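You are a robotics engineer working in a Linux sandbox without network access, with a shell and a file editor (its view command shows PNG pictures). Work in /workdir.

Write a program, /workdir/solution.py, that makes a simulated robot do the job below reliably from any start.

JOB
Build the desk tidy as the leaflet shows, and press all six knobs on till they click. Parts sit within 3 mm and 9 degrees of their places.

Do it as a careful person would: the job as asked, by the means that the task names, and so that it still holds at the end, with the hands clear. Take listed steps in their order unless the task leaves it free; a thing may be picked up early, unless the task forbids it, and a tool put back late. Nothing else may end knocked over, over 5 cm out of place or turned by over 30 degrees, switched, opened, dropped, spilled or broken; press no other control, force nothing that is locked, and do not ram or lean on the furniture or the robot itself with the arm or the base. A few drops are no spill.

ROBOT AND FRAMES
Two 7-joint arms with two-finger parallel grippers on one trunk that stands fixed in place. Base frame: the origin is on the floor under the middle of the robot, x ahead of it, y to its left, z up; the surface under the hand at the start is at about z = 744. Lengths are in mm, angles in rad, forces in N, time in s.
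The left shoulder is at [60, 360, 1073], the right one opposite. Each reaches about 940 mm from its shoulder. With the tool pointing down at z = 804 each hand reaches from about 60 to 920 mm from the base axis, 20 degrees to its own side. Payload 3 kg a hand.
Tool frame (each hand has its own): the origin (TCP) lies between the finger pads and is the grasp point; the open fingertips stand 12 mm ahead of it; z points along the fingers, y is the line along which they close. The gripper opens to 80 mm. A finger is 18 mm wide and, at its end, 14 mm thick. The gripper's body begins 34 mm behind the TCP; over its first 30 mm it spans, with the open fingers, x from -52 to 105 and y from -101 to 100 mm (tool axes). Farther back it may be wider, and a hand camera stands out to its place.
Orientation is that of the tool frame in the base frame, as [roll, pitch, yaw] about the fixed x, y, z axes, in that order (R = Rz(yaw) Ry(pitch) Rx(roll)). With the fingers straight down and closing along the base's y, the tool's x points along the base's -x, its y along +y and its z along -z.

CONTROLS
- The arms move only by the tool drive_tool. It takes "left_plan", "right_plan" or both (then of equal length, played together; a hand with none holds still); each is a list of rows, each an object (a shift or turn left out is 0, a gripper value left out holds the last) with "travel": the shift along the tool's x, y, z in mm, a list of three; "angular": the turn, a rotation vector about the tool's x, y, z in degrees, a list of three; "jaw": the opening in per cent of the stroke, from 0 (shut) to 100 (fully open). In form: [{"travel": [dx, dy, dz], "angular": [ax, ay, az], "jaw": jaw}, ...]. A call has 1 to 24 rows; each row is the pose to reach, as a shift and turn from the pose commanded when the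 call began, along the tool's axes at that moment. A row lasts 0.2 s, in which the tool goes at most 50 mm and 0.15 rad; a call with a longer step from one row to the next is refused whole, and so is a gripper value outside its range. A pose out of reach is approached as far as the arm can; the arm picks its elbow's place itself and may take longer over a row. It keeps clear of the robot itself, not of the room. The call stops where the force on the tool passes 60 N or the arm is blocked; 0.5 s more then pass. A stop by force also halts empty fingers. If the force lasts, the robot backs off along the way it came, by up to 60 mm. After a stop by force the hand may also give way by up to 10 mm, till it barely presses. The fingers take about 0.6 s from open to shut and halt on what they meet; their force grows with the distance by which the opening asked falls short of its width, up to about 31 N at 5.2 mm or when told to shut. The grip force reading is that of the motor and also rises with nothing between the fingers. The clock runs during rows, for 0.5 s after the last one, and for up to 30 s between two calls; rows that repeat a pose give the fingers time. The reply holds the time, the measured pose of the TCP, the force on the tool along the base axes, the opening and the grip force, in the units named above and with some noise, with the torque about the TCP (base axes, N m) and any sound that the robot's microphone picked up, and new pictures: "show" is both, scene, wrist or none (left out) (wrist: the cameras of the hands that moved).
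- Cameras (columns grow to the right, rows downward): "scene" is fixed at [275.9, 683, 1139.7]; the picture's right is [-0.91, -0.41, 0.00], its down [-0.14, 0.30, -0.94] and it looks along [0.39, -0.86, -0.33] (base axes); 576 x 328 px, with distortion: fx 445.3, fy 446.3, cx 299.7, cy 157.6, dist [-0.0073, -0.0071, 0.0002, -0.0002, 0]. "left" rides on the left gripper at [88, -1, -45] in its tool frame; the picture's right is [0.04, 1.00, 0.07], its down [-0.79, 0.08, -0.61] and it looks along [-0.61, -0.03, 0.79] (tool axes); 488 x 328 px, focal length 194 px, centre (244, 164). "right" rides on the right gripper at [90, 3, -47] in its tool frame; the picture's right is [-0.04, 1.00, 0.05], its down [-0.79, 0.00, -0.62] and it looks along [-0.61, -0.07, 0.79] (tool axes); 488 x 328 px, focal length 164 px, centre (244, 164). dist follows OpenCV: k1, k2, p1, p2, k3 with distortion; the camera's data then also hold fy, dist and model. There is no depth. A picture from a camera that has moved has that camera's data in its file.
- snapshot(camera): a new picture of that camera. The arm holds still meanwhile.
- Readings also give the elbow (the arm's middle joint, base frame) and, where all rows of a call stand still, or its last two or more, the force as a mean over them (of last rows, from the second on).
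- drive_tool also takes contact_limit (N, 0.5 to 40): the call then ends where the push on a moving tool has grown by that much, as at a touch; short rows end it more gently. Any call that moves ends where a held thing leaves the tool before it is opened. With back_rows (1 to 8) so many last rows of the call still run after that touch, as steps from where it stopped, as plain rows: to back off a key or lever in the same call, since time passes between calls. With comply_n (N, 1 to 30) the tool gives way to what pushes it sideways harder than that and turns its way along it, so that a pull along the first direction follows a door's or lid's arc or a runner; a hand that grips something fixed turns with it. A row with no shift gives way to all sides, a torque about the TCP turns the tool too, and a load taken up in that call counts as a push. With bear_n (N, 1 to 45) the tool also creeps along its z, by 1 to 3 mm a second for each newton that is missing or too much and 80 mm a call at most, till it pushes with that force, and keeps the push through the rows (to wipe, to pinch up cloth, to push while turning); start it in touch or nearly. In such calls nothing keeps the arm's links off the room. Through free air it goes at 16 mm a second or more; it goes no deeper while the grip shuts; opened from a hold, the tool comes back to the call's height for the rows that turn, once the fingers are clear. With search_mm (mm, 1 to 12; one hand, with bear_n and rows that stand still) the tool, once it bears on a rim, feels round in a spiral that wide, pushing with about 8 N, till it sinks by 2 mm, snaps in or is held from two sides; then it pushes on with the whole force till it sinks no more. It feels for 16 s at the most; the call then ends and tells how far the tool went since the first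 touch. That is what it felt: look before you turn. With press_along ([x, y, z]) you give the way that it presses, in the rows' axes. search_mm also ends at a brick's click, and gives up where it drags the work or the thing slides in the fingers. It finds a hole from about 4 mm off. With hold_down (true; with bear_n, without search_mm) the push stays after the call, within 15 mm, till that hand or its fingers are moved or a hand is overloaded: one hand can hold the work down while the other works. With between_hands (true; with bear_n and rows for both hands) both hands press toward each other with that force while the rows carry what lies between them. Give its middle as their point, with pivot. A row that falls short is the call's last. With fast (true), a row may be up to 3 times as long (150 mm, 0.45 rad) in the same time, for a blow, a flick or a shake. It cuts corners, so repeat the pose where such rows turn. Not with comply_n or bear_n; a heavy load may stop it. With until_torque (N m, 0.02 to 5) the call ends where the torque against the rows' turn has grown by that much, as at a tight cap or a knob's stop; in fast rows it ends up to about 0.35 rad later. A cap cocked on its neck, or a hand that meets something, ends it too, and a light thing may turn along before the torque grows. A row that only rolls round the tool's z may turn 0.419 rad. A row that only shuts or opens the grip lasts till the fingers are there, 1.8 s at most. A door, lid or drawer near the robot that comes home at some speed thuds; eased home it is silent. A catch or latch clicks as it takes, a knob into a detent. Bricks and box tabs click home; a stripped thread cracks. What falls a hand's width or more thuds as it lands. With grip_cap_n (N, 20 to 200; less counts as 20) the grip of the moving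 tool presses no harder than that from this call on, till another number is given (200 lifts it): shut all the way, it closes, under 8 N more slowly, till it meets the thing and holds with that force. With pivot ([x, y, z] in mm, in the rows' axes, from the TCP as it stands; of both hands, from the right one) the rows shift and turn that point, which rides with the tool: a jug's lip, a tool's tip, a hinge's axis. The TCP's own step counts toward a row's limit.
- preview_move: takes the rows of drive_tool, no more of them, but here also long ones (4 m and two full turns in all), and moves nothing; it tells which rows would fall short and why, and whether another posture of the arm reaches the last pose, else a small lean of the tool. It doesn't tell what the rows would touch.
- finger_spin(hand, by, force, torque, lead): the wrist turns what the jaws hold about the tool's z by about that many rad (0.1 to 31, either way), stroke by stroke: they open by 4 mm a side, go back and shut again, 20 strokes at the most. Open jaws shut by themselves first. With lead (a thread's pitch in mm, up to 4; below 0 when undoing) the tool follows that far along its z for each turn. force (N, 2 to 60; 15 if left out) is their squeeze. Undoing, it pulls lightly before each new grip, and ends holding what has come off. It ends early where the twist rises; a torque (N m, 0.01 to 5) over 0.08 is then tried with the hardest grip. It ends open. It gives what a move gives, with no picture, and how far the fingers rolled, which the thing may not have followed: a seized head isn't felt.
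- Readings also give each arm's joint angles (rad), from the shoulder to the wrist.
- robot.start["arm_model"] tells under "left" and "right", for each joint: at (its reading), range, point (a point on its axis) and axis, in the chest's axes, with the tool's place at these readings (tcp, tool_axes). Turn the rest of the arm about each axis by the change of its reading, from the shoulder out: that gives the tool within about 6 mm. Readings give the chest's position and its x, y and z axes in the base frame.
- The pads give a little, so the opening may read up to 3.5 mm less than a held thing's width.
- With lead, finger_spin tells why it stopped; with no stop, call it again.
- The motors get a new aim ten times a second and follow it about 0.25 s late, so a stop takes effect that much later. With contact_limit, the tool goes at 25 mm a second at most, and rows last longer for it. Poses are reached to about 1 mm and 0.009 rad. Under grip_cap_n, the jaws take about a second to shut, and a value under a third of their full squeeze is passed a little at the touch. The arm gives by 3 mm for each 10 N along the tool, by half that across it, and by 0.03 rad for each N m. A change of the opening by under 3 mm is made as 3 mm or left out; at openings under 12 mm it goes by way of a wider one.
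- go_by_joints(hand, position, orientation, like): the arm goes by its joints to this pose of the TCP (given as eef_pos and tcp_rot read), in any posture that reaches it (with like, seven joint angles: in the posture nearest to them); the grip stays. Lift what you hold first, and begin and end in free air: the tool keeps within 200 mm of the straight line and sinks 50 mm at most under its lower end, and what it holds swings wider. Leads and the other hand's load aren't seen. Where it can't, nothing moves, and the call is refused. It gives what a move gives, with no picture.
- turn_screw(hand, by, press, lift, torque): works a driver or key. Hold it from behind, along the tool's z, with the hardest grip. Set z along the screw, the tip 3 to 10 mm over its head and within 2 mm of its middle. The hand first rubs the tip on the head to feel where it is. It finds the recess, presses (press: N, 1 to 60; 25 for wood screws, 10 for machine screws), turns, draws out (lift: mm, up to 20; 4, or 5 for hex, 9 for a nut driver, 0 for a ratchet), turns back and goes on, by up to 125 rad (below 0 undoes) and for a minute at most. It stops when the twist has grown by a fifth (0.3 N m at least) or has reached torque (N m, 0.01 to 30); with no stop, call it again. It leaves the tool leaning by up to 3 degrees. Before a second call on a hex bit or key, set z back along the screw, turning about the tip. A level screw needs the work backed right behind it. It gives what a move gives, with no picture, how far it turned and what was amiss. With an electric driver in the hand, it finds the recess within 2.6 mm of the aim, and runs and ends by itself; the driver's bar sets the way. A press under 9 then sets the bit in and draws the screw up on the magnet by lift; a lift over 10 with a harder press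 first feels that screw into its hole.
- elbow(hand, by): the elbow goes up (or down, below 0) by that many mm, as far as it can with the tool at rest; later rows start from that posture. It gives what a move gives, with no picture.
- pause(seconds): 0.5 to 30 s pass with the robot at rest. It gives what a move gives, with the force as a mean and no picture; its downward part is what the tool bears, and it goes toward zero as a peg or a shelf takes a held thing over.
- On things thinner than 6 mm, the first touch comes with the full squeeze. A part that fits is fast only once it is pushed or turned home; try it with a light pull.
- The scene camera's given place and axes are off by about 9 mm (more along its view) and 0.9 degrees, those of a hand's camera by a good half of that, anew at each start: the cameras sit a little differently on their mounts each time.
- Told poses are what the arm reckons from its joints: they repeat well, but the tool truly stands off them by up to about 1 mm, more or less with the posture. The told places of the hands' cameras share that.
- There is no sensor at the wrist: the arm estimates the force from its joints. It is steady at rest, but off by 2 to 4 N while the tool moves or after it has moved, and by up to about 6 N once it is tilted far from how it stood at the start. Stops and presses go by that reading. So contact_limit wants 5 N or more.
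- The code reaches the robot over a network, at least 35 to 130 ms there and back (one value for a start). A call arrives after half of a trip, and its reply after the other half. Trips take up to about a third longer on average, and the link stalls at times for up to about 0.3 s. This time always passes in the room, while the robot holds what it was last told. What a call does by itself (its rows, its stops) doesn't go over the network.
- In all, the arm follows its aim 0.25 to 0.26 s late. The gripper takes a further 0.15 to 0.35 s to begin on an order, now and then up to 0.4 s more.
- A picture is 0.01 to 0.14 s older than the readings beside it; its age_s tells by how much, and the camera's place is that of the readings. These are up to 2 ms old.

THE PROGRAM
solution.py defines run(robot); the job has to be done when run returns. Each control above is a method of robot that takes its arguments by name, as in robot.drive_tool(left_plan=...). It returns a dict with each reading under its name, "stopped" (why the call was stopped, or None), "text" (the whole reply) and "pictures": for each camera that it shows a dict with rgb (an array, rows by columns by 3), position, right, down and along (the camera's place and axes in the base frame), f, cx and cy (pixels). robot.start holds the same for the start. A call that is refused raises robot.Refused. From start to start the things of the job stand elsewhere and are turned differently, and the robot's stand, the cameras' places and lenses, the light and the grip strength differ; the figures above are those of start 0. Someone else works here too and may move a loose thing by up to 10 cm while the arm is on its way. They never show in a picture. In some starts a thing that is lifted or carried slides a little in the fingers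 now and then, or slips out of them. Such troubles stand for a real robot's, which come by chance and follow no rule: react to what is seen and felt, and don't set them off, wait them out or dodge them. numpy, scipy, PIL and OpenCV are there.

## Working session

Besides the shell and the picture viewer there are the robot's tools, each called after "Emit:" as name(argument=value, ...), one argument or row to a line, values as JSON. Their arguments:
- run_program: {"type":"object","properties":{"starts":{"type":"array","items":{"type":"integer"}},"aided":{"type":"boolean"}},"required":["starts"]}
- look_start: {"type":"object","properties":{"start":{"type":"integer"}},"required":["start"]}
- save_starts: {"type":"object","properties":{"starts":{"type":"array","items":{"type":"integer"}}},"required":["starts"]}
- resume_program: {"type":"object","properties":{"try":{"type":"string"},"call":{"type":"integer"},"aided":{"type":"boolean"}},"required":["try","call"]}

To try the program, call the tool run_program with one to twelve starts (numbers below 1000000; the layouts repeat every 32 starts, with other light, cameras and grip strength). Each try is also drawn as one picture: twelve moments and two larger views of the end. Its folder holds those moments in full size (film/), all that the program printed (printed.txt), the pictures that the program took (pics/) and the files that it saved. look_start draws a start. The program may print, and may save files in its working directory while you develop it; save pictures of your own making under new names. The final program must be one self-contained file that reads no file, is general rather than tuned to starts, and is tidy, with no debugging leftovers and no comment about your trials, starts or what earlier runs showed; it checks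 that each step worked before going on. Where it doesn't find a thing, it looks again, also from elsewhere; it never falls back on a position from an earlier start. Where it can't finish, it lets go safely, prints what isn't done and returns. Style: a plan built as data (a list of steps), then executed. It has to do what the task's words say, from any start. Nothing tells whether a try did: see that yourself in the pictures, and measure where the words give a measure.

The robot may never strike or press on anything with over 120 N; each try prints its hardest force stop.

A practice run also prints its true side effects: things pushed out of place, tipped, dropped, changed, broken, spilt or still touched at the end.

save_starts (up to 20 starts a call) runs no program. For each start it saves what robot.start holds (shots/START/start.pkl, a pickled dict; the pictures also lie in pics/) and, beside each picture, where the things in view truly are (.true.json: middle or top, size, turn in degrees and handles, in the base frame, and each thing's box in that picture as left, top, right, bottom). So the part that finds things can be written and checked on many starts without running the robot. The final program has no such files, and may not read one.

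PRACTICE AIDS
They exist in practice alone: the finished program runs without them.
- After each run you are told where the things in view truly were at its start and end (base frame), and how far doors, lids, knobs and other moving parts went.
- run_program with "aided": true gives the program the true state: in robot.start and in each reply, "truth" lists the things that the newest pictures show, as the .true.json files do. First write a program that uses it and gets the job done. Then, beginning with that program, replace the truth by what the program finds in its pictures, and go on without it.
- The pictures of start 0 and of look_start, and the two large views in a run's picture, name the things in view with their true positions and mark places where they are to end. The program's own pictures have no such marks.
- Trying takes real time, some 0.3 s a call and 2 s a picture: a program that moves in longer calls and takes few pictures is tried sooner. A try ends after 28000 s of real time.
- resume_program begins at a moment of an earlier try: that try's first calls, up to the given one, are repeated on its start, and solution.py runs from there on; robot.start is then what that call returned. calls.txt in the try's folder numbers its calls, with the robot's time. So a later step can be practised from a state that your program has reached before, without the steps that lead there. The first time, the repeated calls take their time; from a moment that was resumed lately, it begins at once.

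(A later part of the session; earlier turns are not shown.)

```bash
cd /workdir && cat src/60_plan.py
```

```text
# ---------------------------------------------------------------- choosing grips and ways

HEADROOM, STROKE_LENGTH = 128.0, 50.0
MEETING_POINT = (430.0, 0.0, 1000.0)
STOPOVER_COST, EASY_COST, HARD_COST = 4.0, 9.0, 27.0


@dataclass(eq=False)
class Grip:
    """The tool's pose in a part's frame, and the part's width between the fingers.

    The fingers feel for the ground under the part as far as `grope` below that pose.
    """
    tool: np.ndarray
    width: float
    cost: float
    grope: float = 0.0


@dataclass(eq=False)
class Station:
    """A pose in which a part is taken or left.

    The part sits `depth` deep in what holds it there, the fingers open by `play` more than
    the part's width, and the part may be let go as high above the pose as one of `drops`.
    At a station in the air, the hand `taker` takes the part over.
    """
    pose: np.ndarray
    depth: float = 0.0
    play: float = 12.0
    drops: tuple = (0.0,)
    taken: bool = False
    final: bool = False
    taker: str = None

    @property
    def rise(self):
        return max(self.depth + 12, 22)


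@dataclass(eq=False)
class Transfer:
    """One hand's move of a part, with the tool's poses in the frames of both stations."""
    part: Thing
    hand: str
    grip: Grip
    start: Station
    take: np.ndarray
    end: Station
    leave: np.ndarray
    cost: float


def symmetries(kind):
    if kind == "post":
        return [turn(X, flip) @ turn(Z, a) for flip in (0, 180) for a in range(0, 360, 90)]
    return [turn(Z, a) for a in range(0, 360, {"knob": 15, "touch": 15, "yellow": 360}.get(kind, 180))]


def tilted(x, z, tilt, heading=0):
    """A pose of the tool that points down a part's z, but for a tilt about the closing line."""
    return shift(x, 0, z) @ turn(Z, heading) @ turn(Y, tilt) @ DOWN


def fingertip(tilt):
    """How far the fingers of a tilted tool reach below the TCP."""
    return 12 * abs(np.cos(np.radians(tilt))) + 9 * abs(np.sin(np.radians(tilt)))


def touch_grips():
    for tilt in range(-60, 61, 10):
        yield Grip(tilted(0, 0, tilt) @ shift(8 * np.sign(tilt), 0, -12), 0.0, abs(tilt) / 10)


def post_grips(scale):
    for depth, tilt, back in itertools.product((1, 7, 20, 36), range(-120, 121, 10), (0, 6)):
        if not back or (abs(tilt) > 20 and depth > 1):
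            yield Grip(tilted(0, scale * POST_LENGTH / 2 - depth, tilt) @ shift(z=-back), scale * POST_WIDTH,
                       abs(tilt) / (40 if depth > 1 else 25) + abs(depth - 7) / 25 + back / 10)
    for tilt, bite in itertools.product((-90, 90), (4, 9)):
        yield Grip(tilted(0, 0, tilt) @ shift(z=bite - 12 - scale * POST_WIDTH / 2), scale * POST_WIDTH, 20 / bite)


def knob_grips(scale):
    for tilt in range(-165, 166, 15):
        raised = np.sign(91 - abs(tilt)) * (fingertip(tilt) + 1.5 - scale * KNOB_HEIGHT / 2)
        yield Grip(tilted(0, raised, tilt), scale * KNOB_WIDTH, abs(tilt) / 30)
        yield Grip(tilted(0, 0, tilt) @ shift(z=-6), scale * KNOB_WIDTH, 1 + abs(tilt) / 60)


def panel_grips(kind, scale):
    """By the faces, with the whole pads or with their tips; or, for a lying panel, by the side edges."""
    ring = scale * np.array(PANEL_OUTLINES[kind], float)
    top, thickness = ring[ring[:, 1] > 20][::-1], scale * PANEL_THICKNESS
    for heading in (0, 180) if kind == "yellow" else (0,):
        for x, tilt in itertools.product((0, -12, 12), range(-40, 41, 10)):
            heels = moved(tilted(x, 0, tilt, heading), [(-9, 0, -6), (9, 0, -6)])
            covered, rim = min(np.interp(heels[:, 0], *top.T) - heels[:, 2]), np.interp(x, *top.T)
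            for z, cost in ((covered, 0), (rim, 1.5)):
                yield Grip(tilted(x, z, tilt, heading), thickness, cost + abs(tilt) / 30 + abs(x) / 20)
        for z, face, tilt in itertools.product((ring[3, 1] + 10, top[:, 1].min() - 8), (1, -1), range(-40, 61, 10)):
            across = turn(Z, heading) @ shift(y=face * (fingertip(tilt) + 1.4 - thickness / 2))
            behind = 12 * np.sin(np.radians(tilt)) - 9 * np.sign(tilt) * np.cos(np.radians(tilt))
            yield Grip(across @ tilted(0, z + behind, face * (90 - tilt), 90), np.ptp(ring[:, 0]),
                       2 + abs(tilt) / 10, grope=3.0)


def clamped(part, pose):
    """Where a part at this pose in the tool's frame comes to lie once the fingers have closed on it."""
    if part.kind == "knob":
        across = unit(cross(pose[:3, 2], cross(Y, pose[:3, 2])))
    else:
        nearest = abs(pose[1, :2]).argmax()
        across = pose[:3, nearest] * np.sign(pose[1, nearest])
    pose = motion((0, 0, 0), unit(cross(across, Y)) * np.radians(degrees_between(across, Y))) @ pose
    return shift(y=-pose[1, 3]) @ pose


def crowding(tools, boxes, obstacles):
    """For each pose, a cost that grows as the hand comes near the obstacles; infinite where it may touch."""
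    room = gaps(moved_boxes(tools, boxes).reshape(-1, 5, 3), obstacles, 10).reshape(len(tools), len(boxes))
    fingers, body = (part.min(1) for part in np.split(room, [2 * len(FINGER.boxes)], 1))
    return np.where((fingers > 0.8) & (body > 2), (4 - fingers).clip(0) / 4 + 8 / body.clip(2), np.inf)


class Planner:
    """Finds poses and paths that the arms reach and in which the hands touch nothing."""

    def __init__(self, scene, arms):
        self.scene, self.arms = scene, arms
        grips = {kind: panel_grips(kind, scene.scale) for kind in PANEL_OUTLINES}
        grips.update(post=post_grips(scene.scale), knob=knob_grips(scene.scale))
        self.grips = {kind: [grip for grip in grips[kind] if self.fits_hand(kind, grip)] for kind in grips}
        self.grips["touch"] = list(touch_grips())

    def fits_hand(self, kind, grip):
        return clearance(moved_boxes(grip.tool, WRIST), self.scene.shapes[kind].boxes) > 4

    def plain_grip(self, part):
        return min(self.grips[part.kind], key=lambda grip: grip.cost)

    def options(self, part, station, kind=None, grips=None):
        """For each hand, grip and symmetry of the part: the cost and the tool's pose at the station."""
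        grips, obstacles = grips or self.grips[kind or part.kind], self.scene.obstacles(part)
        body = moved_boxes(station.pose, part.shape.boxes)
        if station.taker:
            obstacles = moved_boxes(station.pose @ self.plain_grip(part).tool, self.arms.boxes(station.taker, 30))
        obstacles = obstacles[gaps(obstacles, body, 280) < 280]
        widths = np.array([grip.width for grip in grips])
        tools = station.pose @ np.array(symmetries(kind or part.kind)) @ np.array([grip.tool for grip in grips])[:, None]
        tools, costs = np.array([tools, tools]), np.full((2, *tools.shape[:2]), np.inf)
        for hand, tool, cost in zip(HANDS, tools, costs):
            lean = degrees_between(tool[..., :3, 2], -Z)
            effort = np.maximum(*(posture(hand, shift(z=z) @ tool).strain for z in (0, station.rise)))
            effort += np.where((lean < 72) & (hand != station.taker), np.square(lean / 50), np.inf)
            for width, drop in itertools.product(set(widths), station.drops):
                untried = (widths == width)[:, None] & (effort < np.inf) & (cost == np.inf)
                raised = shift(z=drop) @ tool[untried]
                extra = crowding(raised, self.arms.boxes(hand, width + station.play), obstacles)
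                if station.taken:
                    extra[gaps(moved_boxes(raised, BETWEEN_PADS)[:, 0], body, 0) > -2] = np.inf
                cost[untried] = effort[untried] + drop / 4 + extra
                tool[untried & (cost < np.inf)] = raised[extra < np.inf]
        return costs, tools

    def free_spots(self, part, spots, count):
        """Some of the spots, well apart, that have the most room and are nearest to the robot."""
        obstacles, chosen = self.scene.obstacles(part), []
        poles = np.array([box((-1, 1), (-1, 1), (2, 80), self.scene.place(*spot)) for spot in spots])
        room = gaps(poles, obstacles[(obstacles[:, 0] + extents(obstacles))[:, 2] > lowest(poles)], 70)
        for i in np.argsort(length(poles[:, 0, :2] - (450, 0)) / 8 - room):
            if room[i] > 26 and all(length(np.subtract(spots[i], other)) > 70 for other in chosen):
                chosen.append(spots[i])
        return chosen[:count]

    def slot_depth(self, part, pose):
        racked = part.kind in PANEL_OUTLINES and self.scene.slot_of(pose) is not None
        return self.scene.scale * (RACK_TOP - RACK_FLOOR) * racked

    def meetings(self, part):
        """Stations in the air at which one hand can take a panel from the other."""
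        for taker, lean, flip in itertools.product(HANDS, (25, 45, 65), (0, 180)):
            pose = shift(*MEETING_POINT) @ turn(X, -lean * SIDE[taker]) @ turn(Z, flip)
            if part.kind in PANEL_OUTLINES and posture(taker, pose @ self.plain_grip(part).tool).strain < 1:
                yield Station(pose, taker=taker)

    def stopovers(self, part):
        """Free places where the part can be left to be taken in another way."""
        place = self.scene.place
        spots = self.free_spots(part, [(x, y, 0) for x in range(-105, 106, 21) for y in range(-290, 291, 20)], 4)
        if part.kind == "post":
            poses = [place(x, y, POST_LENGTH / 2, a) for x, y, _ in spots for a in (0, 30, 60)]
            poses += [place(x, y, POST_WIDTH / 2, a) @ turn(Y, 90) for x, y, _ in spots for a in (0, 90)]
        elif part.kind == "knob":
            poses = [place(x, y, KNOB_HEIGHT / 2) for x, y, _ in spots]
            spots = spots[:1] + self.free_spots(part, [(x, y, RACK_TOP) for x, y in RACK_SLOTS], 3)
            poses += [place(x, y, z + KNOB_WIDTH / 2, a) @ turn(Y, 90) for x, y, z in spots for a in (90, -90)]
        else:
            headings = (90, -90) if part.kind == "yellow" else (90,)
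            poses = [place(x, y, RACK_FLOOR, a) for x, y in RACK_SLOTS for a in headings]
            poses += [place(x, y, PANEL_THICKNESS / 2, a) @ turn(X, face) @ shift(z=-30)
                      for x, y, _ in spots for a in range(0, 360, 60) for face in headings]
        stops = [Station(pose, self.slot_depth(part, pose), drops=(0, 2, 4)) for pose in poses] + [*self.meetings(part)]
        others = self.scene.obstacles(part, self.scene.mat, self.scene.table)
        return [stop for stop in stops if clearance(moved_boxes(stop.pose, part.shape.boxes), others) > 12
                and (stop.depth or clearance(moved_boxes(stop.pose, part.shape.boxes), self.scene.mat.boxes) > -2)]

    def cheapest(self, part, stations, options):
        """The first transfer on the cheapest way from the first station to the last, or None."""
        grips = self.grips[part.kind]
        costs = np.array([cost.min(2) for cost, _ in options])
        legs = costs[:, None] + costs[None] + [grip.cost for grip in grips] + STOPOVER_COST
        leg = legs.min((2, 3))
        remaining = np.array([0 if station.final else STOPOVER_COST if station.taker else np.inf for station in stations])
        for _ in range(2):
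            remaining[1:] = np.minimum(remaining, (leg + remaining).min(1))[1:]
        total = leg[0] + remaining
        end = total.argmin()
        if total[end] == np.inf:
            return None
        h, g = np.unravel_index(legs[0, end].argmin(), costs.shape[1:])
        take, leave = (inverse(stations[i].pose) @ options[i][1][h, g, options[i][0][h, g].argmin()] for i in (0, end))
        return Transfer(part, HANDS[h], grips[g], stations[0], take, stations[end], leave, total[end] - STOPOVER_COST)

    def urgency(self, part):
        """Lower for parts near the tidy's back, which it shuts off as it grows; for panels, near its front."""
        return length(part.middle - self.scene.place(-100 if part.kind in PANEL_OUTLINES else 170, 0, 0)[:3, 3])

    def choose(self, parts, goal):
        """The next transfer that brings one of these parts toward the goal, or None."""
        at_goal, found = self.options(parts[0], goal), []
        for play, part in itertools.product((14, 6), sorted(parts, key=self.urgency)):
            start = Station(self.scene.as_gripped(part), self.slot_depth(part, part.pose), play, (0, 1.5, 3, 5), taken=True)
            at_start = self.options(part, start)
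            transfer = self.cheapest(part, [start, goal], [at_start, at_goal])
            if at_start[0].min() < np.inf and not (transfer and transfer.cost < EASY_COST):
                stops = self.stopovers(part)
                options = [at_start, *(self.options(part, stop) for stop in stops), at_goal]
                transfer = self.cheapest(part, [start, *stops, goal], options)
            found += [transfer] if transfer else []
            if transfer and transfer.cost < HARD_COST:
                break
        return min(found, key=lambda transfer: transfer.cost - transfer.start.play / 3, default=None)

    def reroute(self, transfer, in_hand, stations):
        """Ends the transfer at the best of these stations, as the part now sits in the hand; False if none will do."""
        grip, h = Grip(inverse(in_hand), transfer.grip.width, 0), HANDS.index(transfer.hand)
        options = [self.options(transfer.part, station, grips=[grip]) for station in stations]
        costs = np.array([cost[h, 0] for cost, _ in options])
        if costs.min(initial=np.inf) == np.inf:
            return False
        best, same = np.unravel_index(costs.argmin(), costs.shape)
        transfer.grip, transfer.end = grip, stations[best]
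        transfer.leave = inverse(transfer.end.pose) @ options[best][1][h, 0, same]
        return True

    def touch(self, part, point, way=np.zeros(3)):
        """The cost, the hand and the pose with which the shut fingers' tips rest on this point and go this way."""
        options = [self.options(part, Station(shift(*point + share * way), play=0), "touch") for share in (0, 0.5, 1)]
        costs = np.max([cost for cost, _ in options], 0) + [[grip.cost] for grip in self.grips["touch"]]
        best = np.unravel_index(costs.argmin(), costs.shape)
        return costs[best], HANDS[best[0]], options[0][1][best]

    def hindrance(self, part, hand_boxes, way):
        """How hard the part scrapes along on this way, and how hemmed in and far off it and a hand on it end up."""
        obstacles = self.scene.obstacles(part)
        obstacles = obstacles[(obstacles[:, 0] + extents(obstacles))[:, 2] > lowest(part.boxes) + 4]
        room = np.array([gaps(obstacles, moved_boxes(shift(*share * way), part.boxes), 30) for share in np.linspace(0, 1, 7)])
        scraping = (room[0].clip(None, 0) - room).max()
        hemmed_in = 60 - room[-1].min() - clearance(moved_boxes(shift(*way), hand_boxes), obstacles)
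        x, y, _ = part.middle + way
        outside = (abs(moved(inverse(self.scene.kit), part.middle + way)[:2]) - (125, 380)).clip(0).sum()
        return 10 * scraping + 3 * hemmed_in + 2 * outside + np.hypot(x - 520, y / 2) / 2 + length(way) / 5

    def rake(self, part):
        """The hand, its pose on the part and the shift with which it draws the part into the open, or None."""
        points = [one[0] + share * one[4].max() * one[1 + one[4].argmax()] + min(one[4] / (abs(one[1:4, 2]) + 1e-6)) * Z
                  for one in part.boxes for share in (0, -0.6, 0.6)]
        from_above = min((part.pose @ same @ grip.tool for same in symmetries(part.kind) for grip in self.grips[part.kind]),
                         key=lambda tool: tool[2, 2])
        ways = [moved(turn(Z, heading), (far, 0, 0)) for heading in range(0, 360, 15) for far in (25, 50, 90, 140)]
        for way in sorted(ways, key=partial(self.hindrance, part, moved_boxes(from_above, WRIST[:1])))[:40]:
            way = unit(way) * min(length(way), STROKE_LENGTH)
            cost, hand, tool = min((self.touch(part, point, way) for point in points),
                                   key=lambda touch: touch[0] + length(touch[2][:2, 3] - part.middle[:2]) / 10)
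            if cost < np.inf:
                return hand, tool, way
        return None

    def aloft(self, hand, tool, boxes, headroom=HEADROOM):
        """The nearest pose in which these boxes, in the tool's frame, pass over the kit and by the leaflet."""
        leaflet = self.scene.leaflet
        tool = shift(z=max(0, self.scene.kit[2, 3] + headroom - lowest(moved_boxes(tool, boxes)))) @ tool
        for _ in range(3):
            tool = shift(*leaflet.pose[:3, 2] * (15 - clearance(moved_boxes(tool, boxes), leaflet.boxes, 15))) @ tool
        return within_reach(hand, tool)

    def descent(self, hand, goal, start=None):
        """Waypoints that lead down to the goal from the start, or from where the tool is."""
        height = (self.arms.aim(hand) if start is None else start)[2, 3] - goal[2, 3]
        return [within_reach(hand, shift(z=z) @ goal) for z in np.arange(15, height - 10, 35)[::-1]] + [goal]

    def path(self, hand, goal, boxes):
        """Waypoints that go up, across and down to the goal."""
        start = self.arms.aim(hand)
        first, last = self.aloft(hand, start, boxes), self.aloft(hand, goal, boxes)
        across = [self.aloft(hand, tool, boxes) for tool in sweep(hand, first, last)]
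        return self.descent(hand, start, first)[-2::-1] + [first, first, *across, last] + self.descent(hand, goal, last)
```

```bash
cd /workdir && cat src/70_steps.py src/80_build.py src/99_run.py
```

```text
# ---------------------------------------------------------------- the plan


@dataclass
class Step:
    """A part and its seat, in the kit's nominal coordinates; it enters `depth` above the seat."""
    name: str
    kind: str
    seat: tuple
    heading: float
    depth: float


BACK, FRONT = BASE_X + PITCH / 2, BASE_X - PITCH / 2
POST_TOP = BASE_TOP + POST_LENGTH
CORNERS = {"back middle": (BACK, 0), "back left": (BACK, PITCH), "back right": (BACK, -PITCH),
           "front middle": (FRONT, 0), "front right": (FRONT, -PITCH), "front left": (FRONT, PITCH)}
PLAN = [
    *(Step(f"{name} post", "post", (x, y, BASE_TOP + POST_LENGTH / 2), 0, ROD_TIP - BASE_TOP)
      for name, (x, y) in CORNERS.items()),
    Step("left teal back panel", "teal", (BACK, PITCH / 2, BASE_TOP), 90, POST_LENGTH),
    Step("right teal back panel", "teal", (BACK, -PITCH / 2, BASE_TOP), 90, POST_LENGTH),
    Step("left yellow side panel", "yellow", (BASE_X, PITCH, BASE_TOP), 0, POST_LENGTH),
    Step("right yellow side panel", "yellow", (BASE_X, -PITCH, BASE_TOP), 0, POST_LENGTH),
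    Step("purple divider", "purple", (BASE_X, -PITCH / 2, BASE_TOP - TAB), 90, TAB),
    Step("orange middle panel", "orange", (BASE_X, 0, BASE_TOP), 0, POST_LENGTH),
    Step("left pink front panel", "pink", (FRONT, PITCH / 2, BASE_TOP), 90, POST_LENGTH),
    Step("right pink front panel", "pink", (FRONT, -PITCH / 2, BASE_TOP), 90, POST_LENGTH),
    *(Step(f"{name} knob", "knob", (x, y, POST_TOP + KNOB_HEIGHT / 2), 0, ROD_TIP - POST_TOP)
      for name, (x, y) in CORNERS.items()),
]


# ---------------------------------------------------------------- moving and looking

# Poses from which the left hand looks over its half of the kit, and at one spot: x, y, height, heading and dip.
SURVEY = [(-90, 290, 165, 60, 20), (-130, 300, 165, 0, 20), (-20, 330, 165, -50, 20), (140, 310, 165, 0, 10),
          (130, 270, 160, -150, 10), (120, 90, 150, -170, 10), (20, 70, 140, -170, 0), (20, 70, 140, -85, 0),
          (20, 70, 140, 0, 0), (20, 70, 140, 60, 0), (10, 90, 150, 55, 35), (-120, 90, 160, 0, 35),
          (-90, 130, 150, -100, 35), (110, 170, 160, -20, 5), (-40, 200, 260, 0, 10)]
CLOSE_LOOK = [(30, 0, 150, -150, 5), (0, 40, 150, -75, 10), (-40, 0, 160, 0, 10), (0, -40, 150, 60, 10),
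              (50, 0, 210, 0, 10)]
ON_THE_SPOT = (2, 2, 0.1, 0.002, 0.002, 0.1)
IN_THE_SLOT = (0.25, 0.5, 0.05, 0.04, 0.001, 0.01)
IN_ITS_CORNERS = (0.5, 0.5, 0.01, 1e-4, 1e-4, 0.005)


def viewpoints(hand, frame, stations):
    for x, y, z, heading, dip in stations:
        pose = frame @ shift(x, y * SIDE[hand], z) @ turn(Z, heading * SIDE[hand]) @ turn(Y, dip) @ DOWN
        pose = within_reach(hand, pose, 700)
        if posture(hand, pose).strain < np.inf:
            yield pose


def carry(things, change):
    for thing in things:
        thing.pose = change @ thing.pose


class Mover:
    """Moves one hand at a time over the kit and keeps the scene up to date."""

    def __init__(self, robot):
        self.arms = Arms(robot)
        self.scene = self.planner = self.transfer = None
        self.hand = HANDS[0]
        self.held = self.in_hand = self.last_seen = None

    @property
    def aim(self):
        return self.arms.aim(self.hand)

    def survey(self):
        """Finds the kit, calibrates the cameras on it, and locates every part."""
        arms = self.arms
        views = [arms.look(hand) for hand in HANDS]
        for hand in sorted(HANDS, key=lambda hand: SIDE[hand] * arms.pose(hand)[1, 3]):
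            overview = shift(540, 230 * SIDE[hand], 1030) @ turn(Y, 15) @ DOWN
            arms.swing(hand, overview, settle=2)
        views += [arms.look(hand) for hand in HANDS]
        rough = rough_kit(views)[0]
        for self.hand in HANDS:
            hand, idle = self.hand, OTHER[self.hand]
            arms.swing(idle, REST[idle], settle=0)
            for pose in viewpoints(hand, rough, SURVEY):
                arms.swing(hand, pose, settle=2)
                views.append(arms.look(hand))
        scene = self.scene = Scene(views, *calibrate(views, rough))
        for view in views:
            view.move(inverse(register(view, scene.mat, scene.others())))
        fit_thing(scene.base, views, [scene.mat], IN_ITS_CORNERS)
        scene.find_racked_panels(views)
        scene.find_loose("post", views, 0.65)
        scene.find_loose("knob", views, 0.65)
        self.planner = Planner(scene, arms)
        self.search(STOCK)
        return views

    def search(self, kinds, hints=()):
        """Looks for the missing parts of these kinds: first where one was last seen, then everywhere."""
        scene, views = self.scene, []
        tours = [(hand, scene.kit, SURVEY) for hand in (self.hand, OTHER[self.hand])]
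        if self.last_seen is not None:
            hands = sorted(HANDS, key=lambda hand: length(SHOULDER[hand] - self.last_seen))
            tours = [(hands[0], shift(*self.last_seen[:2], scene.kit[2, 3]), CLOSE_LOOK)]
            tours += [(hand, scene.kit, SURVEY) for hand in hands]
        for (hand, frame, stations), least in zip(tours, (0.78, 0.72, 0.6)[-len(tours):]):
            if any(scene.missing(kind) for kind in kinds):
                self.use(hand)
                self.travel(self.aloft(self.aim), gap=STROKE)
                for pose in viewpoints(hand, frame, stations):
                    self.travel(self.aloft(pose))
                    views.append(self.observe())
                for view in views:
                    view.move(inverse(register(view, scene.mat, scene.others())))
                scene.forget_moved(views)
                for kind in filter(scene.missing, STOCK):
                    scene.find_loose(kind, views, least, hints if kind in kinds else ())
        self.last_seen = None

    def lose(self, part, what_happened):
        """Forgets where the part is, so that it will be looked for."""
        self.scene.parts.remove(part)
        self.held, self.last_seen = None, part.middle
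        raise Trouble(f"the {part.kind} part {what_happened}")

    def use(self, hand):
        """Makes this the working hand; the other one goes out of its way."""
        if self.arms.twisted(self.hand):
            self.travel(within_reach(self.hand, shift(z=50) @ self.aloft(self.aim), 640), settle=0)
            self.arms.untwist(self.hand)
        if hand != self.hand:
            self.travel(REST[self.hand], settle=0)
            self.hand = hand

    def drive(self, waypoints, **options):
        stopped = self.arms.drive(self.hand, waypoints, **options)
        if self.held:
            self.held.pose = self.arms.pose(self.hand) @ self.in_hand
            if self.arms.gap(self.hand) < 1.5 or stopped and "left the" in stopped:
                self.lose(self.held, "slipped out of the fingers")
        return stopped

    def rise(self, height, step=ROW_TRAVEL, settle=0):
        self.drive([within_reach(self.hand, shift(z=height) @ self.aim, FULL_STRETCH + 3)], step=step, settle=settle)

    def load(self, gap=None):
        """The boxes of the working hand and of what it holds, in the tool's frame."""
        boxes = self.arms.boxes(self.hand, gap or self.arms.gap(self.hand))
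        return np.vstack([boxes, moved_boxes(self.in_hand, self.held.shape.boxes)]) if self.held else boxes

    def aloft(self, tool, headroom=HEADROOM):
        return self.planner.aloft(self.hand, tool, self.load(), headroom)

    def travel(self, goal, gap=None, settle=2):
        stopped = self.drive(self.planner.path(self.hand, goal, self.load(gap)), settle=settle)
        if stopped:
            raise Trouble(f"the arm stopped on its way ({stopped})")
        if gap is not None:
            self.arms.set_gap(self.hand, gap)

    def observe(self, tidy=False):
        """A picture from the working hand, which tells exactly where that hand, the mat and, if asked, the tidy are."""
        scene, view = self.scene, self.arms.look(self.hand)
        stations = [self.transfer.start, self.transfer.end] if self.transfer else []
        carry(scene.on_mat(self.held) + stations, register(view, scene.mat, scene.others()))
        self.arms.set_pose(self.hand, view.tool)
        if self.held:
            self.held.pose = view.tool @ self.in_hand
        if tidy:
            before = scene.base.pose
            fit_thing(scene.base, [view], scene.others(), IN_ITS_CORNERS)
            carry(scene.built_in() + [station for station in stations if station.final], scene.base.pose @ inverse(before))
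        return view

    def refit(self, part, view, sigmas=ON_THE_SPOT):
        """Corrects the part's pose by the view; a panel in a rack may lean either way."""
        slot = self.scene.slot_of(part.pose) if part.kind in PANEL_OUTLINES else None
        if slot is None:
            return fit_thing(part, [view], self.scene.others(), sigmas, frame=shift(*part.position))
        leans = [slot @ turn(X, lean) for lean in (0, 2.5, -2.5)]
        return fit_from(leans, part, [view], self.scene.others(), IN_THE_SLOT)


# ---------------------------------------------------------------- doing the steps

ATTEMPTS = 24
PROBES = [(0, 0), (-0.8, 0), (0.8, 0), (0, 0.8), (0, -0.8), (-1.6, 0), (1.6, 0)]
PANEL_PROBES = [(0, 0), (0, 0.7), (0, -0.7)]
SLIPS = sorted(itertools.product((-5, 0, 5), (-5, 0, 5), range(-48, 49, 6)), key=length)
FULL_PRESS, LIGHT_PRESS = 47.0, 12.0
TOLERANCE = 3.0


class Builder(Mover):
    """Carries out the plan's steps and checks each of them."""

    def __init__(self, robot):
        super().__init__(robot)
        self.misses = self.strokes = self.clicks_due = 0

    def grasp_pose(self):
        """The tool's pose for taking the transfer's part, after a look at that."""
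        part, start = self.transfer.part, self.transfer.start
        fit = self.refit(part, self.observe())
        if fit.count > 12 and fit.agreement < 0.55:
            self.lose(part, "is not where it was")
        start.pose = self.scene.as_gripped(part)
        return start.pose @ self.transfer.take

    def pick(self):
        """Takes the transfer's part after a close look at it, and lifts it."""
        transfer = self.transfer
        part, start, width = transfer.part, transfer.start, transfer.grip.width
        self.use(transfer.hand)
        self.travel(self.aloft(shift(-55 * (start.depth > 0), 0, 40) @ start.pose @ transfer.take), width + start.play)
        if self.drive(self.planner.path(self.hand, shift(z=start.rise) @ self.grasp_pose(), self.load()), settle=2):
            self.lose(part, "cannot be reached: the hand met something")
        tool = self.grasp_pose()
        self.drive([shift(z=-transfer.grip.grope) @ tool], step=2 if transfer.grip.grope else 5, contact_limit=8)
        if self.arms.pose(self.hand)[2, 3] - tool[2, 3] > TOLERANCE:
            self.lose(part, "cannot be reached: the fingers met something")
        gap = self.arms.set_gap(self.hand, 0)
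        if abs(gap - width + 1) > 2:
            self.arms.set_gap(self.hand, max(gap, width) + start.play)
            self.lose(part, f"is not in the fingers, which closed to {gap:.1f} mm")
        self.held, self.in_hand = part, clamped(part, inverse(self.arms.pose(self.hand)) @ start.pose)
        self.misses = 0
        self.rise(16, step=6)

    def find_in_hand(self, views):
        """Fits the held part wherever it may have slid or swung to between the fingers."""
        tool = views[0].tool
        guesses = [tool @ shift(x, 0, z) @ turn(Y, angle) @ self.in_hand for x, z, angle in SLIPS]
        return fit_from(guesses, self.held, views, self.scene.others(), (2, 0.2, 2, 0.003, 0.05, 0.005), tool)

    def check_hold(self, view):
        """Measures how the part sits in the fingers."""
        fit = fit_thing(self.held, [view], self.scene.others(), (0.5, 0.2, 0.5, 0.003, 0.01, 0.005), frame=view.tool)
        seen = self.held.pose
        if fit.agreement < 0.65 and self.find_in_hand([view]).agreement > 0.85:
            raise Trouble("it has slid in the fingers")
        self.held.pose, self.in_hand = seen, inverse(view.tool) @ seen
        return fit

    def inspect(self):
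        """Shows the held part to the other hand's camera and measures how it sits in the fingers."""
        arms, idle = self.arms, OTHER[self.hand]
        self.travel(shift(430, -40 * SIDE[idle], 1010) @ DOWN)
        facing = shift(430, 150 * SIDE[idle], 1010) @ turn(Z, -90 * SIDE[idle]) @ turn(Y, -30) @ DOWN
        arms.swing(idle, facing, gap=STROKE, settle=2)
        views = [arms.look(self.hand), arms.look(idle)]
        arms.swing(idle, REST[idle])
        if self.find_in_hand(views).agreement > 0.5:
            self.in_hand = inverse(views[0].tool) @ self.held.pose

    def foot(self, pose):
        """The middle of the held part's lower end, were the part at this pose."""
        return np.r_[pose[:2, 3], lowest(moved_boxes(pose, self.held.shape.boxes))]

    def steer(self, goal, heights):
        """Sinks the held part to these heights over the goal, centring its foot; returns how far that is off."""
        for height in heights:
            miss = self.foot(goal) + height * Z - self.foot(self.held.pose)
            if self.drive([shift(*miss * (0.8, 0.8, 1)) @ self.aim], step=5, settle=0, contact_limit=8):
                break
        return length((self.foot(goal) - self.foot(self.held.pose))[:2])

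    def lower(self, goal, height, force, step=5):
        """Sinks the held part to this height over the goal or till it meets something; returns what is missing."""
        self.drive([shift(z=goal[2, 3] + height - self.held.position[2]) @ self.aim],
                   step=step, settle=0, contact_limit=force)
        return self.held.position[2] - goal[2, 3] - height

    def between_grooves(self, seat, view):
        """A panel's seat, moved to where the grooves of its two posts truly are."""
        mouths = []
        for side in (-1, 1):
            rod = moved(seat, (side * self.scene.scale * PITCH / 2, 0, 0))
            post = min(self.scene.built_in("post"), key=lambda post: length(post.position - rod))
            self.refit(post, view, (0.5, 0.5, 0.05, 0.001, 0.001, 0.05))
            axes = np.r_[post.pose[:3, :2].T, -post.pose[:3, :2].T]
            mouths.append(post.position + 9 * axes[np.argmin(side * axes @ seat[:3, 0])])
        (x0, y0, _), (x1, y1, _) = moved(inverse(seat), mouths)
        return seat @ shift((x0 + x1) / 2, (y0 + y1) / 2) @ turn(Z, np.degrees((y1 - y0) / (x1 - x0)))

    def line_up(self, station, attitude):
        """Looks at the held part and its seat, turns the part to match, and returns the seat."""
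        view = self.observe(station.final)
        self.check_hold(view)
        seat = station.pose @ attitude
        if station.final and self.held.kind in GROOVED:
            seat = self.between_grooves(seat, view)
        twist = np.r_[0, 0, 0, difference(seat, self.held.pose)[3:]]
        if length(twist) > 0.012:
            self.drive([nudged(self.aim, twist)])
        return seat

    def enter(self, seat, depth):
        """Feels for the opening that lies this high over the seat. A miss may swing a panel in the fingers."""
        probes, step = (PANEL_PROBES, 1) if self.held.kind in PANEL_OUTLINES else (PROBES, 2)
        for offset in probes:
            if self.steer(seat @ shift(*offset), depth + np.array([7, 4.5, 3, 1.5])) > TOLERANCE:
                raise Trouble("it cannot be brought over its place")
            if not depth or self.lower(seat, max(depth - 18, depth / 2), 6, step) < 1.5:
                return
        self.misses += 1
        raise Trouble("it does not go in")

    def put(self):
        """Brings the held part over the transfer's end, feeds it in, and returns its pose there."""
        station, tool = self.transfer.end, self.transfer.leave
        attitude = min(symmetries(self.held.kind), key=lambda same: length(difference(same, tool @ self.in_hand)[3:]))
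        drop = length((tool @ inverse(self.transfer.grip.tool))[:3, 3])
        self.travel(self.aloft(station.pose @ attitude @ inverse(self.in_hand), self.scene.scale * ROD_TIP + 11))
        seat = self.line_up(station, attitude)
        if self.held.position[2] - seat[2, 3] > station.depth + 30:
            self.steer(seat, (self.held.position[2] - seat[2, 3] - 10, station.rise))
            seat = self.line_up(station, attitude)
        self.enter(seat, station.depth)
        if self.lower(seat, drop - 1, 8) > 6 and self.lower(seat, drop - 1, 16) > 10:
            self.rise(seat[2, 3] + station.depth - self.held.position[2], step=8)
            raise Trouble("it jams on its way down")
        return seat

    def let_go(self, pose):
        """Opens the fingers on the held part, which is to come to rest at this pose, and rises off it."""
        self.arms.set_gap(self.hand, self.arms.gap(self.hand) + self.transfer.end.play)
        self.held.pose, self.held = pose, None
        self.rise(20, step=10)

    def hand_over(self):
        """Passes the held panel to the other hand, which takes it by its faces."""
        arms, part, giver, meeting = self.arms, self.held, self.hand, self.transfer.end
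        self.travel(meeting.pose @ self.transfer.leave)
        self.check_hold(arms.look(giver))
        taker, grip = meeting.taker, self.planner.plain_grip(part)
        tool = min((part.pose @ same for same in symmetries(part.kind)),
                   key=lambda pose: length(difference(pose, meeting.pose)[3:])) @ grip.tool
        arms.set_pose(taker, arms.told_pose(taker))
        stopped = (arms.swing(taker, tool @ shift(z=-70), gap=24)
                   or arms.drive(taker, [tool], step=5, contact_limit=10))
        if stopped or abs(arms.set_gap(taker, 0) - grip.width) > 2:
            leaving = taker
        else:
            leaving, self.hand, self.transfer.hand = giver, taker, taker
            self.in_hand = inverse(tool) @ part.pose
        arms.set_gap(leaving, arms.gap(leaving) + 14)
        arms.drive(leaving, [arms.aim(leaving) @ shift(z=-70)], step=20)
        arms.swing(leaving, REST[leaving], settle=0)

    def replan(self, goal):
        """Measures how the held part sits in the fingers; it goes on to the goal, or aside to be taken anew."""
        transfer, planner = self.transfer, self.planner
        self.rise(15, step=6)
        self.inspect()
        onward = [goal] * (self.misses < 2)
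        back = [Station(transfer.start.pose, transfer.start.depth, 6, (0, 3, 6, 12))]
        if not any(planner.reroute(transfer, self.in_hand, stations)
                   for stations in (onward, planner.stopovers(self.held), back)):
            raise Trouble("there is no place to leave it")

    @property
    def clicked(self):
        return self.arms.clicks >= self.clicks_due

    def push(self, force):
        """Pushes down harder and harder, till a click is heard or this force is reached, then just bears on."""
        start, unloaded, clicks = self.aim, self.arms.force(self.hand), self.arms.clicks
        while self.arms.clicks <= clicks and start[2, 3] - self.aim[2, 3] < 45:
            felt = self.arms.force(self.hand) - unloaded
            deeper = shift(*0.1 * felt[:2], -np.clip((force + 4 - felt[2]) / 4, 1, 6))
            if felt[2] > force or self.drive([deeper @ self.aim]):
                break
        self.drive([shift(z=self.arms.pose(self.hand)[2, 3] - start[2, 3] - 3.5) @ start], step=5)

    def touch(self, hand, tool):
        """Sets the tips of the shut fingers down, at about this pose."""
        self.use(hand)
        self.travel(self.aloft(shift(z=15) @ tool), gap=0)
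        self.observe()
        self.drive(self.planner.descent(hand, shift(z=-6) @ tool), step=4, settle=0, contact_limit=8)

    def press_top(self, part, force):
        top = np.r_[part.position[:2], (part.boxes[:, 0] + extents(part.boxes))[:3, 2].min()]
        cost, hand, tool = self.planner.touch(part, top)
        if cost == np.inf:
            raise Trouble("no hand gets at its top")
        self.touch(hand, tool)
        self.push(force)
        self.rise(25)

    def draw_out(self, part):
        """Draws a part that lies awkwardly along under the fingertips, if they get at it."""
        stroke = self.planner.rake(part)
        if stroke:
            hand, tool, way = stroke
            self.strokes += 1
            self.touch(hand, tool)
            self.drive([shift(*way) @ self.aim], step=4, bear_n=6, press_along=(-Z @ tool[:3, :3]).tolist())
            self.rise(25, settle=2)
            part.pose = shift(*way) @ part.pose
            self.lose(part, "had to be drawn into the open")

    def look_at_seat(self, part, seat):
        """Looks from the side at a part that was put on its seat, and measures how it sits."""
        above = self.aloft(shift(z=20) @ self.aim)
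        if part.kind in PANEL_OUTLINES:
            turned = (within_reach(self.hand, nudged(above, np.r_[0, 0, 0, angle * Z])) for angle in (-1, 1))
            above = self.aloft(min(turned, key=lambda pose: (posture(self.hand, pose).strain, pose[0, 0])))
        self.travel(above)
        sigmas = (0.5, 0.5, 1.5, 0.005, 0.005, 0.1 if part.kind == "post" else 0.01)
        fit = fit_from([shift(z=height) @ seat for height in range(0, 22, 3)], part, [self.observe(tidy=True)],
                       self.scene.others(), sigmas, enough=0.6)
        if fit.count < 8:
            part.pose = seat
        elif fit.agreement < 0.6:
            self.lose(part, "is not on its seat")

    def press_home(self, part, seat):
        """Presses a knob that has not clicked, or another part that stands proud, and checks the result."""
        part.built_in = True
        if part.kind == "knob":
            for knob in sorted([part] + self.scene.built_in("knob"), key=lambda knob: knob is not part):
                if not self.clicked:
                    self.press_top(knob, FULL_PRESS)
            part.built_in = self.clicked
        elif part.position[2] - seat[2, 3] > 2:
            self.press_top(part, LIGHT_PRESS)
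            self.look_at_seat(part, seat)
            part.built_in = part.position[2] - seat[2, 3] < TOLERANCE
        if not part.built_in:
            raise Trouble("it does not go home")

    def build_in(self):
        """Puts the held part on its seat, presses it home and checks that it sits there."""
        part, self.clicks_due = self.held, self.arms.clicks + 1
        seat = self.put()
        if part.kind == "knob" and not self.clicked:
            self.push(FULL_PRESS)
        self.let_go(seat)
        if part.kind != "knob" or not self.clicked:
            self.look_at_seat(part, seat)
        self.press_home(part, seat)

    def station(self, step):
        scene = self.scene
        seat = scene.base.pose @ inverse(scene.kit) @ scene.place(*step.seat, step.heading)
        drops = {"knob": (0,), "purple": (0, 3)}.get(step.kind, (0, 5, 10))
        return Station(seat, scene.scale * step.depth, 6, drops, final=True)

    def fallen_in(self, step):
        """A loose part that stands on this step's seat, with the pose in which it would be home, or None."""
        seat = self.station(step).pose
        for part, same in itertools.product(self.scene.loose(step.kind), symmetries(step.kind)):
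            if (abs(difference(part.pose, seat @ same)) < (TOLERANCE, TOLERANCE, 15, 0.15, 0.15, 0.15)).all():
                return part, seat @ same
        return None

    def fetch(self, step):
        """Picks up a part for this step."""
        parts = self.scene.loose(step.kind)
        if not parts:
            raise Impasse("no part for it is to be seen")
        self.transfer = self.planner.choose(parts, self.station(step))
        if not self.transfer:
            for part in parts:
                self.draw_out(part)
            self.lose(parts[0], "lies where no hand gets at it")
        if self.transfer.cost > HARD_COST and self.transfer.grip.grope and self.strokes < 4:
            self.draw_out(self.transfer.part)
        self.pick()

    def advance(self, step):
        """Moves a part for this step onto its seat, or toward it; returns whether it has arrived."""
        if self.last_seen is not None or not self.scene.loose(step.kind):
            self.search([step.kind], [self.station(step).pose])
            if self.fallen_in(step):
                self.press_home(*self.fallen_in(step))
                return True
        if self.held:
            self.replan(self.station(step))
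        else:
            self.fetch(step)
        if self.transfer.end.final:
            self.build_in()
        elif self.transfer.end.taker:
            self.hand_over()
        else:
            self.let_go(self.put())
        return self.transfer.end.final

    def do(self, step):
        self.strokes, self.clicks_due = 0, self.arms.clicks + 1
        for _ in range(ATTEMPTS):
            try:
                if self.advance(step):
                    return
            except Trouble as trouble:
                print(f"{step.name}: {trouble}")
        raise Impasse("it failed too often")

    def withdraw(self):
        """Sets down what is still held where it was taken, and takes the hands clear."""
        if self.held:
            tool = self.transfer.start.pose @ self.transfer.take
            with suppress(Trouble):
                self.travel(self.aloft(tool))
                self.drive([tool], step=5, contact_limit=8)
                self.let_go(self.held.pose)
        if self.planner:
            with suppress(Trouble):
                self.use(OTHER[self.hand])
        else:
            self.arms.swing(self.hand, REST[self.hand])


def run(robot):
    builder, undone = Builder(robot), list(PLAN)
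    try:
        builder.survey()
        for step in PLAN:
            builder.do(step)
            undone.remove(step)
    except (Trouble, Impasse, robot.Refused) as reason:
        print(f"Stopped: {reason}. Not done: {', '.join(step.name for step in undone)}.")
    else:
        print("The desk tidy is built and all six knobs have clicked.")
    builder.withdraw()
```

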